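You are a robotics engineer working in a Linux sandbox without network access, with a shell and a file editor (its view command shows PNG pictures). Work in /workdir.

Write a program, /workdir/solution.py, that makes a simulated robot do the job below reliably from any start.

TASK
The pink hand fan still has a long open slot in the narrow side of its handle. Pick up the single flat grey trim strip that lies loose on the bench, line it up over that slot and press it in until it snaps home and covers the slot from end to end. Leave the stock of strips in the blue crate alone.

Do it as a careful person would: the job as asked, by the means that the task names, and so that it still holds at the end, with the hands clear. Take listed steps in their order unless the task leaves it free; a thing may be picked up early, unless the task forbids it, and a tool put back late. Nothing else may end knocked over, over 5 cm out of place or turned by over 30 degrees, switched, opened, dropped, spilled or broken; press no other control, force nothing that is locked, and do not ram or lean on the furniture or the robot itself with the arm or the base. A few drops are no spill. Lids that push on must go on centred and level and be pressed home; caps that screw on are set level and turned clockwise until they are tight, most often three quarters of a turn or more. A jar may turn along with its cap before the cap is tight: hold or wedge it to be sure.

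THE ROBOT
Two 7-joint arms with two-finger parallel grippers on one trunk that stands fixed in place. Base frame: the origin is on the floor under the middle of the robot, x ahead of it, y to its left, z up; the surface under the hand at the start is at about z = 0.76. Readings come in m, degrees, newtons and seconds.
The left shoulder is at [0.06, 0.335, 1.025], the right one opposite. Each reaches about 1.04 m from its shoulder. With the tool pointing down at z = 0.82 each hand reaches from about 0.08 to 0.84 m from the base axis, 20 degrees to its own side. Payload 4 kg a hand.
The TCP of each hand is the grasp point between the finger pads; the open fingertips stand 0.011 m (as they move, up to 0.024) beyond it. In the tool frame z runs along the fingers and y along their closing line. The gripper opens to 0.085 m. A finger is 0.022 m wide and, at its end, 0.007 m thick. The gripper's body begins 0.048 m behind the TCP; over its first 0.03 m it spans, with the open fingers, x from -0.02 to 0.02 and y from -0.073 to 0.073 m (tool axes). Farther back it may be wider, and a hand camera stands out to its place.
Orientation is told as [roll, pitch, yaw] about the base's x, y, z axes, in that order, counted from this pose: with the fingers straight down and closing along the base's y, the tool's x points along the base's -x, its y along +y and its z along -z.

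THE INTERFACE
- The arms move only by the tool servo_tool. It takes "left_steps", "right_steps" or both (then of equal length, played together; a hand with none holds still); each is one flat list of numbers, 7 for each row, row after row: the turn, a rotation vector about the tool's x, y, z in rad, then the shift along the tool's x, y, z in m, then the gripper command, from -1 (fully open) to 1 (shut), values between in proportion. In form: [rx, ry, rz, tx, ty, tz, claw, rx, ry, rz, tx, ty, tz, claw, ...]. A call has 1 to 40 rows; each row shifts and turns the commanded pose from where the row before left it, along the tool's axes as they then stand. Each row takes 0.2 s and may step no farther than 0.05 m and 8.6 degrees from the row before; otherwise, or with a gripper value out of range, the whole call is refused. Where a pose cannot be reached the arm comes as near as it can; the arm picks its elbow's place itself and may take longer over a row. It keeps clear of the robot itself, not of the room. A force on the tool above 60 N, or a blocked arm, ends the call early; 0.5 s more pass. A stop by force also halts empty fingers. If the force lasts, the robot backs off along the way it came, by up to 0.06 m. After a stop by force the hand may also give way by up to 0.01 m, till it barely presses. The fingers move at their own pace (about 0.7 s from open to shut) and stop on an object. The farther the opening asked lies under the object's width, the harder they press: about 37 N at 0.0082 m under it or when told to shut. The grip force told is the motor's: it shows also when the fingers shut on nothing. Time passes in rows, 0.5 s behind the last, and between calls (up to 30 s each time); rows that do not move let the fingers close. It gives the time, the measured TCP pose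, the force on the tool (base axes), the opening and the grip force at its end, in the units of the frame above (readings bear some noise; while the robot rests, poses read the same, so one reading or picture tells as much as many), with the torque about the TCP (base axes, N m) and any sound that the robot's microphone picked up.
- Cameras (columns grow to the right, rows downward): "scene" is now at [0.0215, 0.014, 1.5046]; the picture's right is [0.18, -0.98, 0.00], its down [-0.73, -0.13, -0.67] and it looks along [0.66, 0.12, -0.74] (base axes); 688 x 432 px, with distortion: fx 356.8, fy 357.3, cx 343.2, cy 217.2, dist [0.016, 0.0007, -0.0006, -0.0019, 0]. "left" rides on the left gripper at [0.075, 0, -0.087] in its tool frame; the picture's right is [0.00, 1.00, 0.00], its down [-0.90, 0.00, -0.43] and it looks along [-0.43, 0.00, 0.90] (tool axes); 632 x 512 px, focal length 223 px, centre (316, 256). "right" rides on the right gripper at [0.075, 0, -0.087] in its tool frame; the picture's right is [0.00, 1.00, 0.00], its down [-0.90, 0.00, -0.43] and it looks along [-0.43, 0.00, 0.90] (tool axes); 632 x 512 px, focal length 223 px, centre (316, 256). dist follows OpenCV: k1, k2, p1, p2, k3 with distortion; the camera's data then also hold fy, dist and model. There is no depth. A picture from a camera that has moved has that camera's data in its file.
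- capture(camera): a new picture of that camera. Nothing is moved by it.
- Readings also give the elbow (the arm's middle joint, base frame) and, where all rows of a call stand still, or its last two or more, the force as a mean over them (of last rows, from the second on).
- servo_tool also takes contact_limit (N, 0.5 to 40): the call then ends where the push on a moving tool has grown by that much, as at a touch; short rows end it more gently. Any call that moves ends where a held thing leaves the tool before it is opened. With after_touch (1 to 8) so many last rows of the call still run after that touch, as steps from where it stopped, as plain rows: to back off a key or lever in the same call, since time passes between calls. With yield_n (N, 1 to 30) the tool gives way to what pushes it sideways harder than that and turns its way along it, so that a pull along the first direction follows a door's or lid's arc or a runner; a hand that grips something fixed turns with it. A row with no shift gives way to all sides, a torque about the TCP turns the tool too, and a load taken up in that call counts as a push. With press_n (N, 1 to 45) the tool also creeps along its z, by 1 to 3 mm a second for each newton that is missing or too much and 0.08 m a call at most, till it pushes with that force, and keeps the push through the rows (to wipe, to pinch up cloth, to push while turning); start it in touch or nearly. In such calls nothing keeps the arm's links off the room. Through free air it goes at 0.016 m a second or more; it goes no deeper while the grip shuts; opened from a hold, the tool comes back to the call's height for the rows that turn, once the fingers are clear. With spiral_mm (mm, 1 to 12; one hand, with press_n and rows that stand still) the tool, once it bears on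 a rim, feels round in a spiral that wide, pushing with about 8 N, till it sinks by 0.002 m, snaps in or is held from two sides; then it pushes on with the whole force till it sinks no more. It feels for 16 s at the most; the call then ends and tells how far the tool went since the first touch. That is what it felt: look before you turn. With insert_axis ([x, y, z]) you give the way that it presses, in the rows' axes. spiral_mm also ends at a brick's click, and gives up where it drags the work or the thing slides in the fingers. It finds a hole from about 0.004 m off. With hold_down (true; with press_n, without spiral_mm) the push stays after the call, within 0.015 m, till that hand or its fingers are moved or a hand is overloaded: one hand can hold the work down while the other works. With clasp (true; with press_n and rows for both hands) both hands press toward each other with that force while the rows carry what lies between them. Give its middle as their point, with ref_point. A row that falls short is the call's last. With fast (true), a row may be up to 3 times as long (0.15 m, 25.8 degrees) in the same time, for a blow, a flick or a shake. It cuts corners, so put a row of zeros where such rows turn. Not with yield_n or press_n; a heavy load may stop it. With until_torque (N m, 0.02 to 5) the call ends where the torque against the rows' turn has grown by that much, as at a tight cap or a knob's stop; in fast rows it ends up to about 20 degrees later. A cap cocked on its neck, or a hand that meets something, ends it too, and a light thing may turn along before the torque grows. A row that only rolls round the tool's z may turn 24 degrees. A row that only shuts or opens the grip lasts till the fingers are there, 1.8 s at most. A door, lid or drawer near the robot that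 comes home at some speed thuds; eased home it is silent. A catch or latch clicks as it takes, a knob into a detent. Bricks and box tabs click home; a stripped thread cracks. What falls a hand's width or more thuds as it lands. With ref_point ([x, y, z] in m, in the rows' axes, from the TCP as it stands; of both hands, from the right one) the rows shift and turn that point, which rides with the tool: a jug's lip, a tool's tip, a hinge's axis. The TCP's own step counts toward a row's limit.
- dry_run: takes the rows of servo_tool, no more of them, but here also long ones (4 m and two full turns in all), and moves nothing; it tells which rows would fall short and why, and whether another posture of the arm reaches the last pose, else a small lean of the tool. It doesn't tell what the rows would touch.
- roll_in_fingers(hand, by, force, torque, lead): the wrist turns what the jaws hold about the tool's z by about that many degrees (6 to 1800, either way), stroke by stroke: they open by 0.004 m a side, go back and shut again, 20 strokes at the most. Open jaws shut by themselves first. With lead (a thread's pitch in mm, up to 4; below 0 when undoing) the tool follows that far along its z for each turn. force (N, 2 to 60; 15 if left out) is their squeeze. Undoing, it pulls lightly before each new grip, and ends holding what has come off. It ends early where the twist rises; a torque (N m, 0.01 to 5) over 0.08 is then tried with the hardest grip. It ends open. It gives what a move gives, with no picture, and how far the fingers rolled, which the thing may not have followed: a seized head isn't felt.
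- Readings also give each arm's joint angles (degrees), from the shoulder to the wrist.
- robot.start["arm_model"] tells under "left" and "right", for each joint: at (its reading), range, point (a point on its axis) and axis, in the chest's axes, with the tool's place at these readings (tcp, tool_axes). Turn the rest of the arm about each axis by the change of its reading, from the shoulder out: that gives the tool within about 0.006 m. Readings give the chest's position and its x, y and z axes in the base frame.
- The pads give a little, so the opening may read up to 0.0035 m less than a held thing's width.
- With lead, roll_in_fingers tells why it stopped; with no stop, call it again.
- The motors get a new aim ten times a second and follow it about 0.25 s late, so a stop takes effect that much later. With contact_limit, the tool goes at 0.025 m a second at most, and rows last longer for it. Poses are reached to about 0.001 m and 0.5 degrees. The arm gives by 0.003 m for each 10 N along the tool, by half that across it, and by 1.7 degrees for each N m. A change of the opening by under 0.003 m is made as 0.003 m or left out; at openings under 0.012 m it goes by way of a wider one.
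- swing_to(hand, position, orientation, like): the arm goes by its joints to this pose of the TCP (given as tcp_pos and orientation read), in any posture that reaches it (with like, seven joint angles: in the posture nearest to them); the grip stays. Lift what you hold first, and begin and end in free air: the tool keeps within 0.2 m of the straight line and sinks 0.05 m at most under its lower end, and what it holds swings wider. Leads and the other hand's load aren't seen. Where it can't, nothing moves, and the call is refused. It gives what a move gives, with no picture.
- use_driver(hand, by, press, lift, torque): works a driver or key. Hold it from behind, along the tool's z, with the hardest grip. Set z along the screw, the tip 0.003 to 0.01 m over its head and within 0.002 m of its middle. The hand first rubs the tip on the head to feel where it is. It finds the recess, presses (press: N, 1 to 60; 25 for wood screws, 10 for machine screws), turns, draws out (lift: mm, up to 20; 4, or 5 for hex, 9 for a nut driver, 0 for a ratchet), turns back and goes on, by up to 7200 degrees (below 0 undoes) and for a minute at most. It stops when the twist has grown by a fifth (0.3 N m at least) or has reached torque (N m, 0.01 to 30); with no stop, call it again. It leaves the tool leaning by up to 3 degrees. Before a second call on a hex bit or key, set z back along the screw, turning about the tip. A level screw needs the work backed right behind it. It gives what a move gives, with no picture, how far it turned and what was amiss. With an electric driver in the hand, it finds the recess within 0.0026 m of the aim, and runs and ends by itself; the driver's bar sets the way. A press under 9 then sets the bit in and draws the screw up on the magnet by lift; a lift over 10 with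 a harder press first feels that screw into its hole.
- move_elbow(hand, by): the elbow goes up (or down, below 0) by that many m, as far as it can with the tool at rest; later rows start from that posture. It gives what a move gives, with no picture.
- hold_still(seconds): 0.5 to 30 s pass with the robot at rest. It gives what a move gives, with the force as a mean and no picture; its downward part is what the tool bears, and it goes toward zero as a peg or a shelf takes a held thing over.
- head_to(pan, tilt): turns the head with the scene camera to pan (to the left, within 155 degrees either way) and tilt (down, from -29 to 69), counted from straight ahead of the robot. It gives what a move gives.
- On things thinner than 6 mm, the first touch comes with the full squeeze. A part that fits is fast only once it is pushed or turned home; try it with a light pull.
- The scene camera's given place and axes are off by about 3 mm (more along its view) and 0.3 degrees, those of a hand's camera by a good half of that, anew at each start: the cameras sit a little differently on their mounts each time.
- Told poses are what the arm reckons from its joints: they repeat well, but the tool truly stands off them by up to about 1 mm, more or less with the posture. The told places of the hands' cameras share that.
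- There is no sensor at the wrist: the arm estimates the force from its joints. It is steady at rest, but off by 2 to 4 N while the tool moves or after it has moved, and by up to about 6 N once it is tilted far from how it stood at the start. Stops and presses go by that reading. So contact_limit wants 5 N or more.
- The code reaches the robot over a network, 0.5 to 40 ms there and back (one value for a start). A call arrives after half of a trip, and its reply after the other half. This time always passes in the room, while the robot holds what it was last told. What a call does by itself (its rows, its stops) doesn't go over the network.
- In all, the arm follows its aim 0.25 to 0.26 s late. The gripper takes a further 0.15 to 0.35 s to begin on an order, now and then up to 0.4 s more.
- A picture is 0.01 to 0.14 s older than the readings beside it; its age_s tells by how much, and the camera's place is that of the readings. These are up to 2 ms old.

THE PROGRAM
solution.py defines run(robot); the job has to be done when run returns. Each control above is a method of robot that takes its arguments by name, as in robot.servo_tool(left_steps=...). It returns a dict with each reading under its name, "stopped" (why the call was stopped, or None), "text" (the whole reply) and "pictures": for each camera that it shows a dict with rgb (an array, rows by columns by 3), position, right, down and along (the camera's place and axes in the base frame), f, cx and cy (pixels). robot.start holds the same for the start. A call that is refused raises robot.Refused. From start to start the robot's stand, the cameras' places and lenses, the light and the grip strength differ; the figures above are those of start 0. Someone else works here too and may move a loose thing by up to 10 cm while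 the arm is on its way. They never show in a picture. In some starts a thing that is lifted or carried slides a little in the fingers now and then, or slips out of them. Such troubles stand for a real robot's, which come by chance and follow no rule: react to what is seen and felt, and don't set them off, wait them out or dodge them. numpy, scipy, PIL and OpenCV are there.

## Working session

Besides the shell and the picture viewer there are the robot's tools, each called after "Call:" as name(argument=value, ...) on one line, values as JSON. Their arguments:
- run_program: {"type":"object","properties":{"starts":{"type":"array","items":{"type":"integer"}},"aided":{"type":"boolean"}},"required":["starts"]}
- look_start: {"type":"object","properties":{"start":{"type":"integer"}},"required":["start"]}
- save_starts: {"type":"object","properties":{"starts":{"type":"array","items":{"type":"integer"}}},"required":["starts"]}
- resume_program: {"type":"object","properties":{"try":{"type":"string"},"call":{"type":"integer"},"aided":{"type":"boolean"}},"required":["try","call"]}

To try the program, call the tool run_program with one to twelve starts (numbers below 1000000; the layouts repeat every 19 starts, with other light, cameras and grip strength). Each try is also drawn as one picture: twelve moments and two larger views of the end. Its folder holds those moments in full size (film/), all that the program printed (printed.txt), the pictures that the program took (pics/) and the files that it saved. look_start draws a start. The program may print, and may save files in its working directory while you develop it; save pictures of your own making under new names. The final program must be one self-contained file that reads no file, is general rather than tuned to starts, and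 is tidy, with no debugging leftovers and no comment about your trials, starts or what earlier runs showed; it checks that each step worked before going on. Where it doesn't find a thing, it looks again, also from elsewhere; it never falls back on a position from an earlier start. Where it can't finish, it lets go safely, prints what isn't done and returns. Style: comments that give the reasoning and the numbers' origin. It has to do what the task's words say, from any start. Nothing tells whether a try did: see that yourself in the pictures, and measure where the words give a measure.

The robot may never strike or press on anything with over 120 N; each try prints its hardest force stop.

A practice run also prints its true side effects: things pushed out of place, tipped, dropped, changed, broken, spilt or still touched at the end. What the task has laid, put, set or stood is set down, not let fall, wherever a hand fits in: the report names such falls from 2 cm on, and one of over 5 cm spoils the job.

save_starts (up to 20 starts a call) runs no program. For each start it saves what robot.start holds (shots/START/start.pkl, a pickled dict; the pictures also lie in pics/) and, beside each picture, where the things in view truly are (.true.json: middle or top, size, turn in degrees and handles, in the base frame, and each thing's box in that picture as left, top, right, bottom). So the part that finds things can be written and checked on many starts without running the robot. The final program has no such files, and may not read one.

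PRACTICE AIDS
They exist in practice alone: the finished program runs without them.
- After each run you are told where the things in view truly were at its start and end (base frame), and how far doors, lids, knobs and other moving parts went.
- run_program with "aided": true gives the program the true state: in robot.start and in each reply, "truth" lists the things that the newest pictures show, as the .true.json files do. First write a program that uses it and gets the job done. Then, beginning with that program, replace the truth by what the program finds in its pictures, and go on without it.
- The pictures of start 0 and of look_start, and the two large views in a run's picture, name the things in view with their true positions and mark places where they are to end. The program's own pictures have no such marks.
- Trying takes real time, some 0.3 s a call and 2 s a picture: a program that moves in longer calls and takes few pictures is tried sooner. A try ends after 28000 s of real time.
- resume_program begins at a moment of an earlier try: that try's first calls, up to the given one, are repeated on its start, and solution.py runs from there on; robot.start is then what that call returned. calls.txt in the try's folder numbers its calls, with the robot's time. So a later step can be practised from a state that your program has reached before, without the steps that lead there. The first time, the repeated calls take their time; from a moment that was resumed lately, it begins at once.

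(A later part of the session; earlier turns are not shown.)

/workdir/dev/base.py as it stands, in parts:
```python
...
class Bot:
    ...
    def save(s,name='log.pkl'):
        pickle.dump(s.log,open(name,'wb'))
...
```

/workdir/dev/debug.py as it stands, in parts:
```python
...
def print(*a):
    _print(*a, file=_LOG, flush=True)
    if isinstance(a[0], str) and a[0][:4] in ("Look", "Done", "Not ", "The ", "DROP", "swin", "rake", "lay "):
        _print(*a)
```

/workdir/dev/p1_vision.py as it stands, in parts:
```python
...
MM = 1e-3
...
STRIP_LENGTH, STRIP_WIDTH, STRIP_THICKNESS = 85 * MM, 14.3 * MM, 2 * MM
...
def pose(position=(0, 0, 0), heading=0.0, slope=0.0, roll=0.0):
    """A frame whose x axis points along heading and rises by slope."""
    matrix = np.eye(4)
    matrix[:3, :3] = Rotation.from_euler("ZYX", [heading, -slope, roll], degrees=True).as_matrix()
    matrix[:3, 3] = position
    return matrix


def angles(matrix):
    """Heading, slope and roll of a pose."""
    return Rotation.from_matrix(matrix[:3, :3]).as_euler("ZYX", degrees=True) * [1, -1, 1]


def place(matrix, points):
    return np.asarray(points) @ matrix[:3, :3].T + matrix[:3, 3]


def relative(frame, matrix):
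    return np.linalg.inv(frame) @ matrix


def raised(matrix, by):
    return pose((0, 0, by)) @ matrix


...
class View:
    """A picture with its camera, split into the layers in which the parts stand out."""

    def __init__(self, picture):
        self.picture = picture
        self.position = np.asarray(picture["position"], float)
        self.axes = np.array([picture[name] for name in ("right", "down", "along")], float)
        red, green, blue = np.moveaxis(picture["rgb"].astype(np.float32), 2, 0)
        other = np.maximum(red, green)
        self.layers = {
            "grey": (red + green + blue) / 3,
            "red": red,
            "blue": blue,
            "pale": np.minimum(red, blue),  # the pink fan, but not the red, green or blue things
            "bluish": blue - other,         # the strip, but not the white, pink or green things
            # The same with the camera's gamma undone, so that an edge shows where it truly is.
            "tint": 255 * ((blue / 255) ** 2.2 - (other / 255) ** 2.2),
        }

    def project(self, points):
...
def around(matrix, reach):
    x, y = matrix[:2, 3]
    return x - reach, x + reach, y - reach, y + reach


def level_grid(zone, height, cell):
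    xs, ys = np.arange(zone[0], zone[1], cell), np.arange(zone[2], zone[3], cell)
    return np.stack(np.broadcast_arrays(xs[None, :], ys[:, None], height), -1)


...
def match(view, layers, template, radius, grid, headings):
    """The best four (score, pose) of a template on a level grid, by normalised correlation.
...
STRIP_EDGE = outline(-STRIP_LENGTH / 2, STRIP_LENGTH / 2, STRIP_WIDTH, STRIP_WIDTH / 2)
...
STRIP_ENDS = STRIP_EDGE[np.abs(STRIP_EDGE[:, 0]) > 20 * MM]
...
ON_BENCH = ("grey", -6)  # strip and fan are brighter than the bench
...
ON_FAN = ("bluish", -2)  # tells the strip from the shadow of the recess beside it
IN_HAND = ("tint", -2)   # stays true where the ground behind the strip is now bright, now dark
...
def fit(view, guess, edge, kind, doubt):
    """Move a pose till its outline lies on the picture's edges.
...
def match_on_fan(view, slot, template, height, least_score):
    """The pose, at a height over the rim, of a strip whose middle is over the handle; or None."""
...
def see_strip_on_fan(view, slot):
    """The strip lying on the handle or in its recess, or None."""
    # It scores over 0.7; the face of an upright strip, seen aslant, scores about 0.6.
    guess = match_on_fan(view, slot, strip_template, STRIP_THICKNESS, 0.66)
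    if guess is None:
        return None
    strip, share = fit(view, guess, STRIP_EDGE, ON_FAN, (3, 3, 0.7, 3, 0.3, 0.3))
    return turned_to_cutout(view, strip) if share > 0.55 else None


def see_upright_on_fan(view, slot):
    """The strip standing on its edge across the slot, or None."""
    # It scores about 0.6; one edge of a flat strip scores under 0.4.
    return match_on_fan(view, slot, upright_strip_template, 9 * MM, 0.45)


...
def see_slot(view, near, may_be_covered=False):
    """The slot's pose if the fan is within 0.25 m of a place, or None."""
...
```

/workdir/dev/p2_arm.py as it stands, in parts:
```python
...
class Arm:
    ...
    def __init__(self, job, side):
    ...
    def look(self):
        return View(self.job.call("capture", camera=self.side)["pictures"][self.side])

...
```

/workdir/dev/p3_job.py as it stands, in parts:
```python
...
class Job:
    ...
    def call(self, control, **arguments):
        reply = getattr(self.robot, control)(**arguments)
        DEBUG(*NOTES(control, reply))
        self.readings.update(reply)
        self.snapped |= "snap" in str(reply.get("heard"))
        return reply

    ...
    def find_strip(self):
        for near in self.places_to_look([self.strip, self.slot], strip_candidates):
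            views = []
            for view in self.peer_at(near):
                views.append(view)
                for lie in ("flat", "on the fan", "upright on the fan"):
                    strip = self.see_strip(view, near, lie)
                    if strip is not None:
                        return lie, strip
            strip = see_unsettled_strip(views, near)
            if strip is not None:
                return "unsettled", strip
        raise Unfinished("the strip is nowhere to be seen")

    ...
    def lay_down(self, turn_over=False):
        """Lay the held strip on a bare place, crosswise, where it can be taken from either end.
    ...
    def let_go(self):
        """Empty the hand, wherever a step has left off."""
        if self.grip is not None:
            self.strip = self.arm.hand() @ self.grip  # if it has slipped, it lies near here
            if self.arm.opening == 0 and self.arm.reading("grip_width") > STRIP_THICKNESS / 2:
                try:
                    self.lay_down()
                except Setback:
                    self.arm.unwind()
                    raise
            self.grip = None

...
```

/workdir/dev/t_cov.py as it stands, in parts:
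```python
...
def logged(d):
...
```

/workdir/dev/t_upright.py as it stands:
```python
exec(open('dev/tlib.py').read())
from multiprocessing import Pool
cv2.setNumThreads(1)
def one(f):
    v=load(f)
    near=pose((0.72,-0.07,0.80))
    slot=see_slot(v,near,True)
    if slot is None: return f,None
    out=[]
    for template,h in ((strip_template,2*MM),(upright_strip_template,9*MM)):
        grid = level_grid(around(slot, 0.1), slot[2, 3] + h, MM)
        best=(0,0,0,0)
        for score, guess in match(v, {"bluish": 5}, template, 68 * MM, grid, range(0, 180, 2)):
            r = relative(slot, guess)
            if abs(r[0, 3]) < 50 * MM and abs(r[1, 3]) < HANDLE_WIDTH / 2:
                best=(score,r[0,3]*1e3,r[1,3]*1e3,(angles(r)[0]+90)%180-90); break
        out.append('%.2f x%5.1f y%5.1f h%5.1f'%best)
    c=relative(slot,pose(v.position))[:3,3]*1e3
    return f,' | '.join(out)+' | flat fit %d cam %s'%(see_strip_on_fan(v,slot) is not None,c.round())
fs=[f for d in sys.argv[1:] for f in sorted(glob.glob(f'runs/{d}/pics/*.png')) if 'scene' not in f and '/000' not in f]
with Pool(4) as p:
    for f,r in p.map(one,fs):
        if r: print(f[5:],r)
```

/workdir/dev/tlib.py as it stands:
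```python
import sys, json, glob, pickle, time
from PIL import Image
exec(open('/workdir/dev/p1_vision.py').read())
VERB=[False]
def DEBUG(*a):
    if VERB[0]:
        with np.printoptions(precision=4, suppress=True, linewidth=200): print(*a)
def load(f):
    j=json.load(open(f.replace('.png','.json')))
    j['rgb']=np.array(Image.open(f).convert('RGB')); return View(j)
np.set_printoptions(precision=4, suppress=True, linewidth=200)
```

```bash
cd /workdir && for s in 6 7 9; do grep "^[0-9]* 0" runs/024_start$s/printed.txt | cut -c1-50 | tr '\n' '|'; echo; done; python3 - <<'E'
import re,glob,numpy as np
# every natural slip: where the hand was, and where the strip came to lie
for f in sorted(glob.glob('/workdir/runs/039*/log.txt')):
    hand=None; hold=None; lay=False
    for l in open(f):
        if l.startswith('hold') and 'None' not in l: hold=l[5:].strip(); lay=False
        if l.startswith('lay down') and hand is None: lay=l[9:14]
        m=re.search(r'held thing left.*\[(.*)\]',l)
        if m and l.startswith('  stopped'): hand=np.array(m[1].split(),float); keep=(hold,lay)
        m=re.search(r'strip \[(.*?)\] (\S+) (\S+)',l)
        if m and hand is not None:
            p=np.array(eval(m[1])); print(f[18:25],keep,'hand z %.0f'%((hand[2]-0.76)*1e3),'flew %.0f mm'%(np.linalg.norm((p-hand)[:2])*1e3),'to',p,'tilt',m[3]); hand=None
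E
sed -n '/\[50\] picture/,/pinched/p' runs/039_start20/log.txt | grep -v "  J " | sed -n '12,34p' | cut -c1-130
```

```text
0 0 28.7 0.0144 LOST after 2.5 stopped in row 5 (l|1 0.0085 16.6 0.0144 kept [0.1 0.6 0.8] [-0.3 32.2|2 0 28.4 0.0144 kept [-0.7  0.4  1. ] [ 0.1 31.5  |3 0.0085 16.3 0.0144 LOST after 1.3 stopped in row|4 0 29.1 0.0144 kept [-1.   0.5  0.3] [ 0.3 31.4  |5 0.0085 17.1 0.0144 kept [0.4 0.3 0.9] [-0.2 31.1|6 0 28.9 0.0144 kept [0.  0.7 0.6] [ 0.2 31.1  0. |7 0.0085 17.7 0.0144 kept [0.3 0.4 1.4] [-0.3 32.1|8 0 28.8 0.0144 LOST after 2.6 stopped in row 5 (l|9 0.0085 17.2 0.0144 kept [0.4 0.5 0.9] [ 0.3 31.5|9 0.0085 17.2 0.0144 LOST after 10.8 stopped in ro|10 0 28.9 0.0144 LOST after 9.2 stopped in row 6 (|11 0.0085 17.0 0.0144 LOST after 9.0 stopped in ro|
0 0 41.0 0.0145 kept [ 0.5  0.5 -5.2] [ 0.  33.2  |1 0.0085 33.6 0.0145 LOST after 9.5 stopped in row|2 0 41.1 0.0145 kept [-0.1 -0.1 -5.9] [ 0.1 33.3  |3 0.0085 32.9 0.0145 kept [-1.  -0.1 -5.9] [-0.2 3|4 0 40.9 0.0145 kept [-1.5 -0.2 -5.7] [-0.1 32.6  |5 0.0085 33.8 0.0145 kept [ 0.6  0.1 -6.3] [ 0.1 3|6 0 40.7 0.0145 kept [-0.6  0.3 -6.5] [-0.4 31.6  |7 0.0085 33.6 0.0145 kept [-0.4  0.1 -6. ] [-0.2 3|8 0 40.6 0.0145 LOST after 8.7 stopped in row 5 (l|9 0.0085 32.0 0.0145 LOST after 7.7 stopped in row|10 0 40.8 0.0145 kept [-1.2  0.1 -6.2] [ 0.  33.4 |11 0.0085 32.6 0.0145 kept [-0.3  0.4 -6.4] [-0.3 |
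0 0 35.1 0.0145 kept [-1.4 -0.1 -0.3] [ 0.7 32.1 -|1 0.0085 21.2 0.0145 kept [-0.1 -0.2 -0. ] [ 0.5 3|2 0 35.2 0.0145 LOST after 8.9 stopped in row 6 (l|4 0 35.3 0.0145 kept [-0.4  0.2 -1.5] [-0.1 29.6 -|5 0.0085 21.2 0.0145 LOST after 5.2 stopped in row|6 0 34.1 0.0145 kept [ 0.3 -0.1 -1. ] [-0.1 30.7 -|7 0.0085 21.4 0.0145 LOST after 3.6 stopped in row|8 0 35.0 0.0145 kept [-0.2 -0.1 -1.3] [-180.    30|9 0.0085 21.3 0.0145 kept [ 0.4  0.1 -0.2] [-179.2|10 0 34.3 0.0145 kept [ 0.8 -0.2 -0.9] [-179.9   3|11 0.0085 21.1 0.0145 kept [ 1.  -0.  -1.6] [179.8|
start15 ('left [-0. 32.  0.]', False) hand z 67 flew 20 mm to [ 0.683 -0.011  0.761] tilt 180
start15 ('left [-0. 32.  0.]', False) hand z 65 flew 12 mm to [ 0.624 -0.052  0.761] tilt 180
start17 ('left [ 0. 32. -0.]', False) hand z 65 flew 38 mm to [ 0.695 -0.018  0.761] tilt 180
start18 ('left [ 0. 32. -0.]', False) hand z 64 flew 8 mm to [0.661 0.05  0.761] tilt 180
start18 ('left [-0. 32.  0.]', False) hand z 51 flew 35 mm to [ 0.738 -0.107  0.761] tilt 180
start18 ('left [ 0. 32.  0.]', False) hand z 49 flew 24 mm to [ 0.724 -0.017  0.761] tilt 0
start18 ('left [-0. 32.  0.]', False) hand z 65 flew 13 mm to [0.698 0.039 0.767] tilt 90
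start18 ('left [ 0. 32. -0.]', False) hand z 66 flew 32 mm to [0.555 0.081 0.761] tilt 0
start20 ('left [-0. 32. -0.]', False) hand z 65 flew 30 mm to [0.65  0.039 0.761] tilt 0
start20 ('left [-0. 32.  0.]', False) hand z 49 flew 24 mm to [ 0.681 -0.071  0.803] tilt 3
start20 ('left [-0. 32.  0.]', False) hand z 66 flew 20 mm to [ 0.649 -0.045  0.761] tilt 180
start20 ('left [180.  50.   0.]', 'True ') hand z 88 flew 118 mm to [0.393 0.178 0.761] tilt 180
start20 ('right [180.  50.   0.]', 'True ') hand z 84 flew 66 mm to [ 0.496 -0.13   0.761] tilt 180
start20 ('right [ 0. 50. -0.]', 'True ') hand z 49 flew 35 mm to [ 0.517 -0.137  0.761] tilt 180
start24 ('left [-0. 32.  0.]', False) hand z 65 flew 33 mm to [0.656 0.03  0.761] tilt 0
start24 ('left [ 0. 32. -0.]', False) hand z 66 flew 24 mm to [0.667 0.024 0.761] tilt 180
  flat? 0.4 [ 0.9034 -0.1367  0.762 ] 0.0
    fit 132 grey 0.39 [-2.23  0.12  4.15 -0.28  0.16 -0.01 -0.57]
    cutout [-1.  5.]
  on fan? strip_t 0.72 [ 0.6836 -0.0699  0.8026] -29.962921713524356
    fit 132 bluish 0.66 [-0.2   0.47 -0.13 -0.78  0.02 -0.02  0.55]
    cutout [71.  2.]
found on the fan [ 0.6837 -0.0695  0.8013] [-30.7724   3.1717   0.5742] slot [ 0.7056 -0.0739  0.8006] [-17.9629   3.2043  -0.1163
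hold left [-0. 32. -0.]
 [54] picture | TRUE d fan [0.713, -0.079, 0.783] -18.0 3 [0.76, 0.806] | TRUE strip [0.681, -0.071, 0.803] -31.0 3 [0.799, 0.806]
  on fan? strip_t 0.71 [ 0.6846 -0.0709  0.8026] -32.962921713524345
    fit 132 bluish 0.64 [-1.8   0.11  1.14  2.   -0.07  0.    0.47]
    cutout [66. -2.]
  fan? 0.82 [ 0.7036 -0.0719  0.8024] -19.999999999999993
    fit 120 red 0.42 [-3.64  0.41 18.39 -0.94 -0.    0.   -0.5 ]
  fan? 0.58 [ 0.8936 -0.1299  0.8024] 165.0
    fit 120 red 0.49 [ 5.09 -2.38  3.91  6.93 -0.05  0.02  1.11]
 [57] picture | TRUE d fan [0.713, -0.079, 0.783] -18.0 3 [0.76, 0.806] | TRUE strip [0.681, -0.071, 0.803] -31.0 3 [0.799, 0.806]
  on fan? strip_t 0.66 [ 0.6836 -0.0699  0.8026] -29.962921713524356
Looking again: the strip is no longer where it lay
  unwind [-19.1   5.7  -5.8  99.7   0.3  74.5 113.1] [-19.8   6.2  -7.2  98.5   0.9  75.4 112.2]
 [60] picture | TRUE d fan [0.713, -0.079, 0.783] -18.0 3 [0.76, 0.806] | TRUE strip [0.681, -0.071, 0.803] -31.0 3 [0.799, 0.806]
  fan? 0.83 [ 0.7036 -0.0719  0.8024] -19.999999999999993
    fit 120 red 0.48 [-7.69 -0.28 22.27  3.51 -0.   -0.   -0.4 ]
```

```bash
cd /workdir && cat > dev/t_cast.py <<'E'
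exec(open('dev/tlib.py').read())
# the last picture of each finished run: the strip sits in the slot
seen={}
for d in sorted(glob.glob('runs/0[1-9]*_start*')):
    try: txt=open(d+'/printed.txt').read()
    except: continue
    if 'Done' in txt and not 'swing' in txt: seen[int(d.split('start')[1])]=d
rows=[]
for st,d in sorted(seen.items()):
    f=[p for p in sorted(glob.glob(d+'/pics/*.png')) if 'scene' not in p][-1]
    v=load(f); near=pose((*(v.position[:2]),0.8024),-18,3.2)
    slot=see_slot(v,near,True)
    if slot is None: print(st,'no slot'); continue
    def col(pts):
        px=v.project(place(slot,np.array(pts)*MM)).round().astype(int)
        return np.median(v.picture['rgb'][px[:,1],px[:,0]],0).astype(int)
    grid = level_grid(around(slot, 0.1), slot[2, 3] + 2*MM, MM)
    sc=[match(v, {"bluish": 5}, t, 68 * MM, grid, range(150, 176, 2))[0][0] for t in (strip_template,upright_strip_template)]
    fr,share=fit(v, slot, STRIP_EDGE, ON_FAN, (3, 3, 0.7, 3, 0.3, 0.3))
    print(st,f[-9:-4],'strip',col([(x,y,0) for x in range(-20,15,3) for y in (-3,0,3)]),'handle',col([(x,y,0) for x in range(48,60,2) for y in (-3,3)]),'rim',col([(x,y,0) for x in range(-20,20,4) for y in (-9.5,9.5)]),'mat',col([(x,y,-40) for x in range(10,40,5) for y in (35,45)]),'body',np.median(v.picture['rgb'][440:500,280:350].reshape(-1,3),0).astype(int),np.round(sc,2),round(share,2))
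    c=v.project(slot[:3,3]).astype(int); rows.append(v.picture['rgb'][c[1]-110:c[1]+90,c[0]-35:c[0]+35])
Image.fromarray(np.hstack(rows)).save('pics/cast.png')
E
python3 dev/t_cast.py
```

```text
0 _left strip [140 153 177] handle [250 252 253] rim [227 197 197] mat [84 95 94] body [39 41 43] [0.83 0.34] 0.97
1 _left strip [148 159 185] handle [240 237 234] rim [233 207 207] mat [ 96 107 106] body [42 43 46] [0.87 0.36] 0.84
2 _left strip [170 186 225] handle [255 255 255] rim [255 243 251] mat [104 120 124] body [52 55 61] [0.88 0.38] 0.98
3 _left strip [175 175 189] handle [245 240 238] rim [245 227 215] mat [103 107  98] body [54 51 49] [0.79 0.35] 0.99
4 _left strip [147 158 178] handle [255 255 255] rim [249 209 206] mat [ 98 107 104] body [40 41 42] [0.79 0.32] 1.0
5 _left strip [147 160 187] handle [255 255 255] rim [245 218 219] mat [ 90 102 100] body [39 41 43] [0.85 0.35] 0.94
6 _left strip [129 138 156] handle [252 238 235] rim [224 188 182] mat [82 89 85] body [37 38 38] [0.8  0.33] 0.94
9 _left strip [146 156 179] handle [254 254 254] rim [244 208 206] mat [91 98 96] body [48 48 49] [0.81 0.34] 1.0
10 _left strip [134 150 175] handle [240 244 244] rim [220 193 194] mat [74 85 84] body [39 40 42] [0.85 0.34] 0.92
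12 _left strip [154 171 198] handle [255 255 255] rim [253 226 227] mat [ 96 111 109] body [46 49 51] [0.86 0.36] 1.0
14 _left strip [159 164 178] handle [255 255 250] rim [254 213 201] mat [105 109 100] body [50 48 47] [0.75 0.32] 0.95
15 _left strip [140 156 176] handle [247 251 251] rim [237 210 206] mat [ 88 100  95] body [45 47 47] [0.82 0.32] 0.99
16 _left strip [134 151 186] handle [242 245 251] rim [219 194 207] mat [74 88 93] body [44 47 52] [0.9  0.36] 0.98
17 _left strip [139 158 190] handle [236 244 247] rim [223 199 208] mat [ 87 102 104] body [38 41 45] [0.88 0.36] 1.0
19 _left strip [152 167 192] handle [255 254 254] rim [253 219 217] mat [ 96 106 104] body [49 51 52] [0.83 0.34] 1.0
20 right strip [139 143 158] handle [253 241 235] rim [233 190 181] mat [80 86 80] body [41 39 39] [0.78 0.33] 0.97
21 _left strip [137 142 154] handle [241 233 225] rim [226 186 175] mat [89 93 84] body [37 36 35] [0.77 0.32] 0.96
22 _left strip [145 159 187] handle [255 255 255] rim [236 205 208] mat [ 91 104 103] body [42 44 47] [0.86 0.35] 0.87
23 _left strip [138 152 171] handle [255 255 255] rim [231 198 194] mat [ 90 100  95] body [45 46 47] [0.8  0.32] 0.85
24 _left strip [167 176 206] handle [255 255 255] rim [253 239 242] mat [ 99 111 111] body [45 46 51] [0.87 0.37] 1.0
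25 _left strip [149 166 185] handle [255 254 254] rim [251 224 216] mat [ 91 105 100] body [47 50 50] [0.8  0.33] 0.96
```

View /workdir/pics/cast.png

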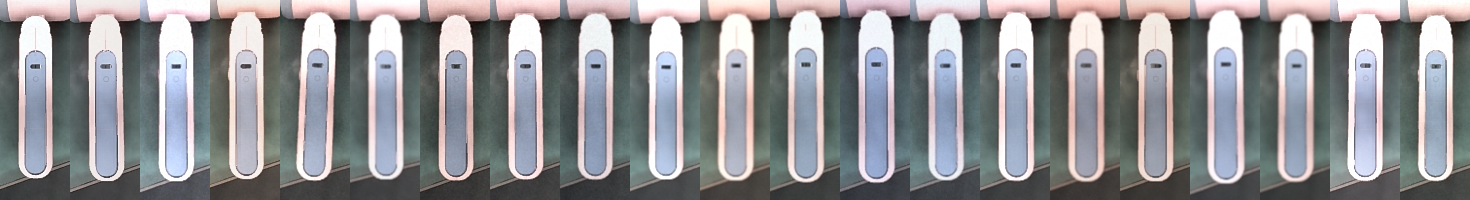

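```bash
cd /workdir && python3 - <<'E'
p='dev/p1_vision.py'; s=open(p).read()
s=s.replace('''    def __init__(self, picture):
        self.picture = picture''','''    def __init__(self, picture, shows_gripper=False):
        self.picture = picture''')
s=s.replace('''        red, green, blue = np.moveaxis(picture["rgb"].astype(np.float32), 2, 0)
''','''        rgb = picture["rgb"].astype(np.float32)
        if shows_gripper:
            # Its body, a slightly bluish black at the picture's foot, tells the colour cast.
            rows, columns = rgb.shape[:2]
            cast = rgb[-rows // 8:, columns * 4 // 9:columns * 5 // 9].mean((0, 1))
            rgb = np.minimum(rgb * np.float32([0.97, 1, 1.05]) * cast[1] / cast, 255)
        red, green, blue = np.moveaxis(rgb, 2, 0)
''')
s=s.replace('''    # It scores over 0.7; the face of an upright strip, seen aslant, scores about 0.6.
    guess = match_on_fan(view, slot, strip_template, STRIP_THICKNESS, 0.66)''','''    guess = match_on_fan(view, slot, strip_template, STRIP_THICKNESS, 0.55)''')
s=s.replace("    # It scores about 0.6; one edge of a flat strip scores under 0.4.","    # It scores 0.5 to 0.6; one edge of a flat strip scores under 0.4.")
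open(p,'w').write(s)
p='dev/p2_arm.py'; s=open(p).read()
s=s.replace('''        return View(self.job.call("capture", camera=self.side)["pictures"][self.side])''','''        reply = self.job.call("capture", camera=self.side)
        return View(reply["pictures"][self.side], shows_gripper=True)''')
open(p,'w').write(s)
p='dev/p3_job.py'; s=open(p).read()
s=s.replace('''("flat", "on the fan", "upright on the fan")''','''("flat", "upright on the fan", "on the fan")''')
s=s.replace('''                    self.lay_down()
                except Setback''','''                    self.lay_down()
                except Setback''')
open(p,'w').write(s)
p='dev/tlib.py'; s=open(p).read()
s=s.replace("def load(f):","def load(f,wb=True):").replace("return View(j)","return View(j, wb and 'scene' not in f)")
open(p,'w').write(s)
E
python3 dev/t_cast.py | sed 's/strip \[.*body//' | paste - - ; cat dev/t_grip.py | head -40; python3 dev/t_upright.py 029_start5 029_start10 039_start20 | awk '{print $1,$2,$0}' | sed 's/x *[-0-9.]* y *[-0-9.]* h *[-0-9.]*//g' | awk '{print $2,$6}' | sort | uniq -c | tr '\n' ';'
```

```text
0 _left  [39 41 43] [0.82 0.34] 0.96	1 _left  [42 43 46] [0.86 0.35] 0.92
2 _left  [52 55 61] [0.83 0.35] 0.97	3 _left  [54 51 49] [0.8  0.34] 0.97
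4 _left  [40 41 42] [0.81 0.33] 0.99	5 _left  [39 41 43] [0.84 0.35] 0.94
6 _left  [37 38 38] [0.83 0.34] 0.98	9 _left  [48 48 49] [0.87 0.36] 0.95
10 _left  [39 40 42] [0.85 0.34] 0.93	12 _left  [46 49 51] [0.84 0.36] 1.0
14 _left  [50 48 47] [0.86 0.36] 0.78	15 _left  [45 47 47] [0.86 0.35] 0.94
16 _left  [44 47 52] [0.84 0.34] 1.0	17 _left  [38 41 45] [0.82 0.34] 1.0
19 _left  [49 51 52] [0.86 0.35] 1.0	20 right  [41 39 39] [0.83 0.34] 0.85
21 _left  [37 36 35] [0.81 0.33] 0.97	22 _left  [42 44 47] [0.85 0.34] 0.99
23 _left  [45 46 47] [0.85 0.34] 0.77	24 _left  [45 46 51] [0.86 0.36] 0.96
25 _left  [47 50 50] [0.87 0.36] 0.92	
exec(open('dev/t_ring.py').read().split("if __name__")[0])
import itertools
vs=[]
for d in sorted(glob.glob('runs/013_*')):
    v=load(sorted(glob.glob(d+'/pics/*_left.png'))[3]); vs.append((v,see_strip(v,pose((0.67,0.05,0.762)),0.12)))
for r in (1.5,1.7,1.9,2.1):
    R=np.array([ring(v,s,22.3*MM,r*MM) for v,s in vs]); print(r,R.mean(0).round(2),R[:,0].min().round(1))
# gripper front face, rectified on the plane x_hand = 24 mm
tiles=[]
for f in ('runs/014_start3/pics/037_left.png','runs/013_start3/pics/018_left.png','runs/014_start3/pics/041_left.png'):
    j=json.load(open(f.replace('.png','.json'))); j['rgb']=np.array(Image.open(f).convert('RGB'))
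    j.update(position=[0.075,0,-0.087],right=[0,1,0],down=[-0.9,0,-0.436],along=[-0.436,0,0.9]); v=View(j)
    y,s=np.meshgrid(np.arange(-80,80,1/3),np.arange(-5,95,1/3))
    px=v.project(np.stack([0*y+0.012,y*MM,0.024-s*MM],-1))
    im=np.dstack([cv2.remap(j['rgb'][...,c],px[...,0].astype('f'),px[...,1].astype('f'),cv2.INTER_CUBIC) for c in range(3)])
    im=(255*(im/255.)**0.6).astype('uint8').copy()
    for k in range(-80,80,10): cv2.line(im,((k+80)*3,0),((k+80)*3,300),(255,255,0) if k else (255,0,0),1)
    for k in range(0,95,10): cv2.line(im,(0,(k+5)*3),(480,(k+5)*3),(255,255,0),1)
    tiles.append(im)
Image.fromarray(np.hstack(tiles)).save('pics/grip.png')
      2 0.00 0.00;      1 0.00 0.30;      2 0.00 0.31;      1 0.00 0.36;      3 0.00 0.67;      1 0.32 0.00;      1 0.33 0.33;      1 0.33 0.59;      2 0.34 0.00;      1 0.34 0.59;      1 0.35 0.30;      1 0.36 0.22;      1 0.36 0.32;      1 0.37 0.00;      1 0.37 0.64;      1 0.38 0.26;      1 0.38 0.64;      1 0.38 0.67;      1 0.39 0.29;      1 0.39 0.34;      1 0.39 0.66;      1 0.40 0.37;      1 0.40 0.64;      1 0.40 0.66;      1 0.41 0.65;      1 0.41 0.66;      1 0.42 0.35;      1 0.42 0.42;      1 0.43 0.00;      1 0.43 0.35;      1 0.44 0.32;      1 0.45 0.38;      1 0.46 0.00;      1 0.46 0.38;      1 0.48 0.00;      1 0.60 0.51;      1 0.60 0.52;      1 0.61 0.52;      1 0.62 0.49;      1 0.62 0.51;      2 0.79 0.34;      2 0.80 0.34;      2 0.81 0.34;      4 0.81 0.35;      1 0.82 0.35;      2 0.83 0.34;      1 0.85 0.36;      2 0.86 0.36;      1 0.86 0.37;      1 0.86 0.38;      2 0.87 0.37;      3 0.87 0.38;      2 0.88 0.36;      4 0.88 0.37;      1 0.88 0.38;      3 0.89 0.36;      8 0.89 0.37;      1 0.89 0.38;      4 0.90 0.37;      6 0.91 0.38;      1 0.92 0.38;
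```

```bash
cd /workdir && python3 - <<'E'
p='dev/p1_vision.py'; s=open(p).read()
s=s.replace('''    guess = match_on_fan(view, slot, strip_template, STRIP_THICKNESS, 0.55)''','''    # It scores 0.8 or more; the face of an upright strip, seen aslant, scores about 0.6.
    guess = match_on_fan(view, slot, strip_template, STRIP_THICKNESS, 0.68)''')
s=s.replace("    # It scores 0.5 to 0.6; one edge of a flat strip scores under 0.4.","    # It scores about 0.6 from above; the edges of a flat strip or of the handle up to 0.4.")
s=s.replace("9 * MM, 0.45)","9 * MM, 0.49)")
open(p,'w').write(s)
p='dev/p3_job.py'; s=open(p).read()
s=s.replace('''("flat", "upright on the fan", "on the fan")''','''("flat", "on the fan", "upright on the fan")''')
open(p,'w').write(s)
E
cat > dev/t_wb.py <<'E'
exec(open('dev/t_cov.py').read().split("if __name__")[0])
for d in sorted(glob.glob('runs/039_start*')):
    for p,fan,st,nxt in logged(d):
        if not any(' tint ' in k for k in nxt) or not st: continue
        g=pose(st[0]+[0,0,0.001],st[1],st[2]); out=[]; ref=None
        for wb in (False,True):
            v=load(p,wb)
            g0,_=fit(v,g,STRIP_ENDS,IN_HAND,(6,2,3,1,.1,.1)) if ref is None else (g0,0)
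            s,share=fit(v,g0,STRIP_ENDS,IN_HAND,(6,2,0.5,1,.1,.1))
            if ref is None: ref=s
            r=relative(ref,s); out.append('%.2f'%share)
        print(p[9:16],out,(r[:3,3]*1e3).round(2),round(angles(r)[0],2))
E
python3 dev/t_wb.py | paste - -
```

```text
start14 ['0.86', '0.86'] [ 0.71 -0.21  1.66] -0.04	start14 ['0.89', '0.79'] [-0.34  0.16  1.24] 0.41
start15 ['0.95', '0.95'] [-0.08  0.08  0.09] 0.13	start15 ['0.93', '0.84'] [ 0.09 -0.    0.75] 0.04
start16 ['0.88', '1.00'] [-0.31 -0.22 -0.77] -0.12	start16 ['0.80', '0.85'] [-0.01  0.5  -0.86] 0.32
start16 ['0.84', '0.91'] [ 0.08 -0.45 -1.3 ] -0.35	start16 ['0.80', '0.91'] [-0.01  0.39 -0.72] 0.03
start17 ['0.84', '0.94'] [-0.21 -0.03 -0.22] -0.1	start17 ['0.88', '0.93'] [ 0.15  0.01 -0.06] 0.07
start18 ['0.96', '0.88'] [-0.12  0.01 -0.39] -0.02	start18 ['0.91', '0.84'] [ 0.    0.03 -0.05] 0.05
start19 ['0.99', '0.97'] [0.04 0.06 0.28] 0.04	start19 ['0.99', '0.89'] [ 0.15 -0.06  0.58] 0.08
start20 ['0.93', '0.90'] [0.1  0.09 0.28] 0.09	start20 ['0.76', '0.68'] [-0.05 -0.34  0.49] -0.4
start20 ['0.76', '0.66'] [0.35 0.44 1.01] 0.15	start21 ['0.84', '0.85'] [-0.39 -0.56  0.15] -0.3
start21 ['0.90', '0.84'] [-0.52  0.72 -0.17] -0.05	start22 ['1.00', '1.00'] [-0.03  0.   -0.08] 0.03
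start22 ['0.99', '1.00'] [-0.06  0.01 -0.2 ] 0.01	start23 ['0.97', '0.97'] [ 0.1  -0.02  0.08] 0.01
start23 ['0.91', '0.97'] [0.27 0.1  0.99] 0.16	start24 ['0.90', '0.91'] [-0.01 -0.03 -0.27] -0.01
start24 ['0.85', '0.91'] [ 0.11 -0.06  0.28] -0.01	start25 ['0.97', '0.93'] [ 0.15 -0.02  0.54] 0.04
start25 ['0.85', '0.84'] [ 0.31 -0.    0.48] 0.16	
```

```bash
cd /workdir && cat > dev/t_wb.py <<'E'
exec(open('dev/t_cov.py').read().split("if __name__")[0])
def side(v,s):
    q=(place(s,[(0.03,0,0),(-0.03,0,0)])-v.position)@v.axes.T
    return q[:,0]/q[:,2]*135
R=[]
for d in sorted(glob.glob('runs/039_start*')+glob.glob('runs/03[12]_start*')+glob.glob('runs/02[3689]_start*')):
    ref=None
    for p,fan,st,nxt in logged(d):
        if not st or st[0][2]<0.8: continue
        g=pose(st[0]+[0,0,0.001],st[1],st[2])
        if st[0][2]>0.82 and nxt and 'fit 80 grey' in ' '.join(nxt).replace('fit %d'%len(STRIP_ENDS),'fit 80'):
            v=load(p); s,share=fit(v,g,STRIP_ENDS,ON_BENCH,(8,3,3,1,1.5,.2)); ref=side(v,s); zref=relative(pose(g[:3,3]),s)[2,3]
        if not any(' tint ' in k for k in nxt) or ref is None: continue
        out=[]
        for wb in (False,True):
            v=load(p,wb)
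            s,share=fit(v,raised(g,zref),STRIP_ENDS,IN_HAND,(6,2,0.5,1,.1,.1))
            e=side(v,s)-ref; out+= [share,e.mean(),np.degrees((e[0]-e[1])/60)]
        cast=v.picture['rgb'][-64:,280:350].mean((0,1))
        R.append([int(d.split('start')[1]),cast[2]/cast[0],*out])
R=np.array(R)
for st in np.unique(R[:,0]):
    r=R[R[:,0]==st]; print(int(st),len(r),'b/r %.2f'%r[:,1].mean(),'raw share %.2f y %.2f h %.2f'%(r[:,2].min(),*np.abs(r[:,3:5]).max(0)),'| wb share %.2f y %.2f h %.2f'%(r[:,5].min(),*np.abs(r[:,6:8]).max(0)))
print(np.sqrt((R[:,[3,4,6,7]]**2).mean(0)))
E
python3 dev/t_wb.py
```

```text
0 8 b/r 1.06 raw share 0.78 y 0.22 h 0.28 | wb share 0.75 y 0.14 h 0.19
1 4 b/r 1.05 raw share 0.85 y 0.11 h 0.17 | wb share 0.75 y 0.21 h 0.38
2 10 b/r 1.15 raw share 0.68 y 0.15 h 1.29 | wb share 0.91 y 0.14 h 0.79
5 6 b/r 1.05 raw share 0.69 y 0.10 h 0.10 | wb share 0.70 y 0.09 h 0.17
6 1 b/r 1.02 raw share 0.78 y 0.01 h 0.49 | wb share 0.79 y 0.16 h 0.61
8 2 b/r 1.07 raw share 0.85 y 0.03 h 0.12 | wb share 0.75 y 0.12 h 0.05
9 3 b/r 1.01 raw share 0.81 y 0.10 h 0.13 | wb share 0.72 y 0.19 h 0.08
10 2 b/r 1.07 raw share 0.84 y 0.15 h 0.17 | wb share 0.80 y 0.12 h 0.22
12 5 b/r 1.11 raw share 0.66 y 0.07 h 0.11 | wb share 0.81 y 0.07 h 0.10
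14 2 b/r 0.92 raw share 0.86 y 0.10 h 0.09 | wb share 0.88 y 0.13 h 0.27
15 2 b/r 1.03 raw share 0.93 y 0.15 h 0.22 | wb share 0.84 y 0.07 h 0.20
16 4 b/r 1.18 raw share 0.79 y 0.30 h 0.11 | wb share 0.85 y 0.33 h 0.23
17 2 b/r 1.18 raw share 0.84 y 0.21 h 0.08 | wb share 0.90 y 0.22 h 0.04
18 2 b/r 1.04 raw share 0.88 y 0.12 h 0.15 | wb share 0.79 y 0.08 h 0.20
19 2 b/r 1.05 raw share 0.96 y 0.05 h 0.04 | wb share 0.88 y 0.01 h 0.13
20 3 b/r 0.92 raw share 0.75 y 0.18 h 0.31 | wb share 0.65 y 0.22 h 0.35
21 2 b/r 0.93 raw share 0.71 y 0.32 h 0.22 | wb share 0.79 y 0.56 h 0.21
22 2 b/r 1.10 raw share 0.99 y 0.16 h 0.15 | wb share 1.00 y 0.16 h 0.17
23 2 b/r 1.04 raw share 0.93 y 0.03 h 0.03 | wb share 0.97 y 0.08 h 0.12
24 2 b/r 1.09 raw share 0.84 y 0.06 h 0.22 | wb share 0.91 y 0.09 h 0.21
25 2 b/r 1.04 raw share 0.85 y 0.05 h 0.10 | wb share 0.84 y 0.08 h 0.08
[0.114  0.2281 0.1266 0.1875]
```

```bash
cd /workdir && sed -i 's/\[0.97, 1, 1.05\]/[0.98, 1, 1.03]/' dev/p1_vision.py && python3 dev/t_wb.py | awk '{print $1,$7,$9,"|",$15,$17,$19}' | paste - - -; python3 dev/t_wb.py | tail -1; python3 dev/t_cast.py | sed 's/strip \[.*body//' | awk '{print $1,$(NF-2),$(NF-1),$NF}' | paste - - - -; grep -h " tint " runs/0[23]*/log.txt | awk '{print $4}' | sort | uniq -c | head -12 | tr '\n' ';'
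```

```text
0 0.78 0.22 | 0.76 0.19 0.23	1 0.85 0.11 | 0.82 0.17 0.24	2 0.68 0.15 | 0.88 0.18 0.80
5 0.69 0.10 | 0.85 0.21 0.12	6 0.78 0.01 | 0.72 0.02 0.51	8 0.85 0.03 | 0.95 0.02 0.12
9 0.81 0.10 | 0.71 0.07 0.14	10 0.84 0.15 | 0.82 0.15 0.14	12 0.66 0.07 | 0.89 0.11 0.12
14 0.86 0.10 | 0.88 0.10 0.09	15 0.93 0.15 | 0.90 0.09 0.21	16 0.79 0.30 | 0.88 0.37 0.29
17 0.84 0.21 | 0.88 0.21 0.05	18 0.88 0.12 | 0.88 0.17 0.11	19 0.96 0.05 | 0.90 0.04 0.07
20 0.75 0.18 | 0.74 0.17 0.38	21 0.71 0.32 | 0.74 0.46 0.29	22 0.99 0.16 | 0.99 0.17 0.18
23 0.93 0.03 | 0.97 0.03 0.02	24 0.84 0.06 | 0.93 0.17 0.16	25 0.85 0.04 | 0.90 0.08 0.02
[0.1139   |   		
[0.1139 0.2285 0.1222 0.1722]
0 [0.8 0.33] 0.95	1 [0.83 0.34] 0.95	2 [0.8 0.34] 0.93	3 [0.8 0.33] 0.98
4 [0.78 0.32] 1.0	5 [0.82 0.34] 0.91	6 [0.81 0.33] 0.94	9 [0.84 0.35] 1.0
10 [0.83 0.34] 0.96	12 [0.83 0.36] 0.96	14 [0.84 0.35] 0.88	15 [0.83 0.34] 0.97
16 [0.82 0.33] 1.0	17 [0.8 0.33] 1.0	19 [0.83 0.34] 1.0	20 [0.83 0.33] 0.87
21 [0.81 0.32] 0.97	22 [0.83 0.33] 1.0	23 [0.82 0.33] 0.93	24 [0.83 0.35] 0.95
25 [0.83 0.35] 0.95			
      1 0.64;      1 0.69;      1 0.7;      1 0.72;      2 0.76;      3 0.78;      1 0.8;      4 0.81;      4 0.82;      3 0.84;      8 0.85;      4 0.86;
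```

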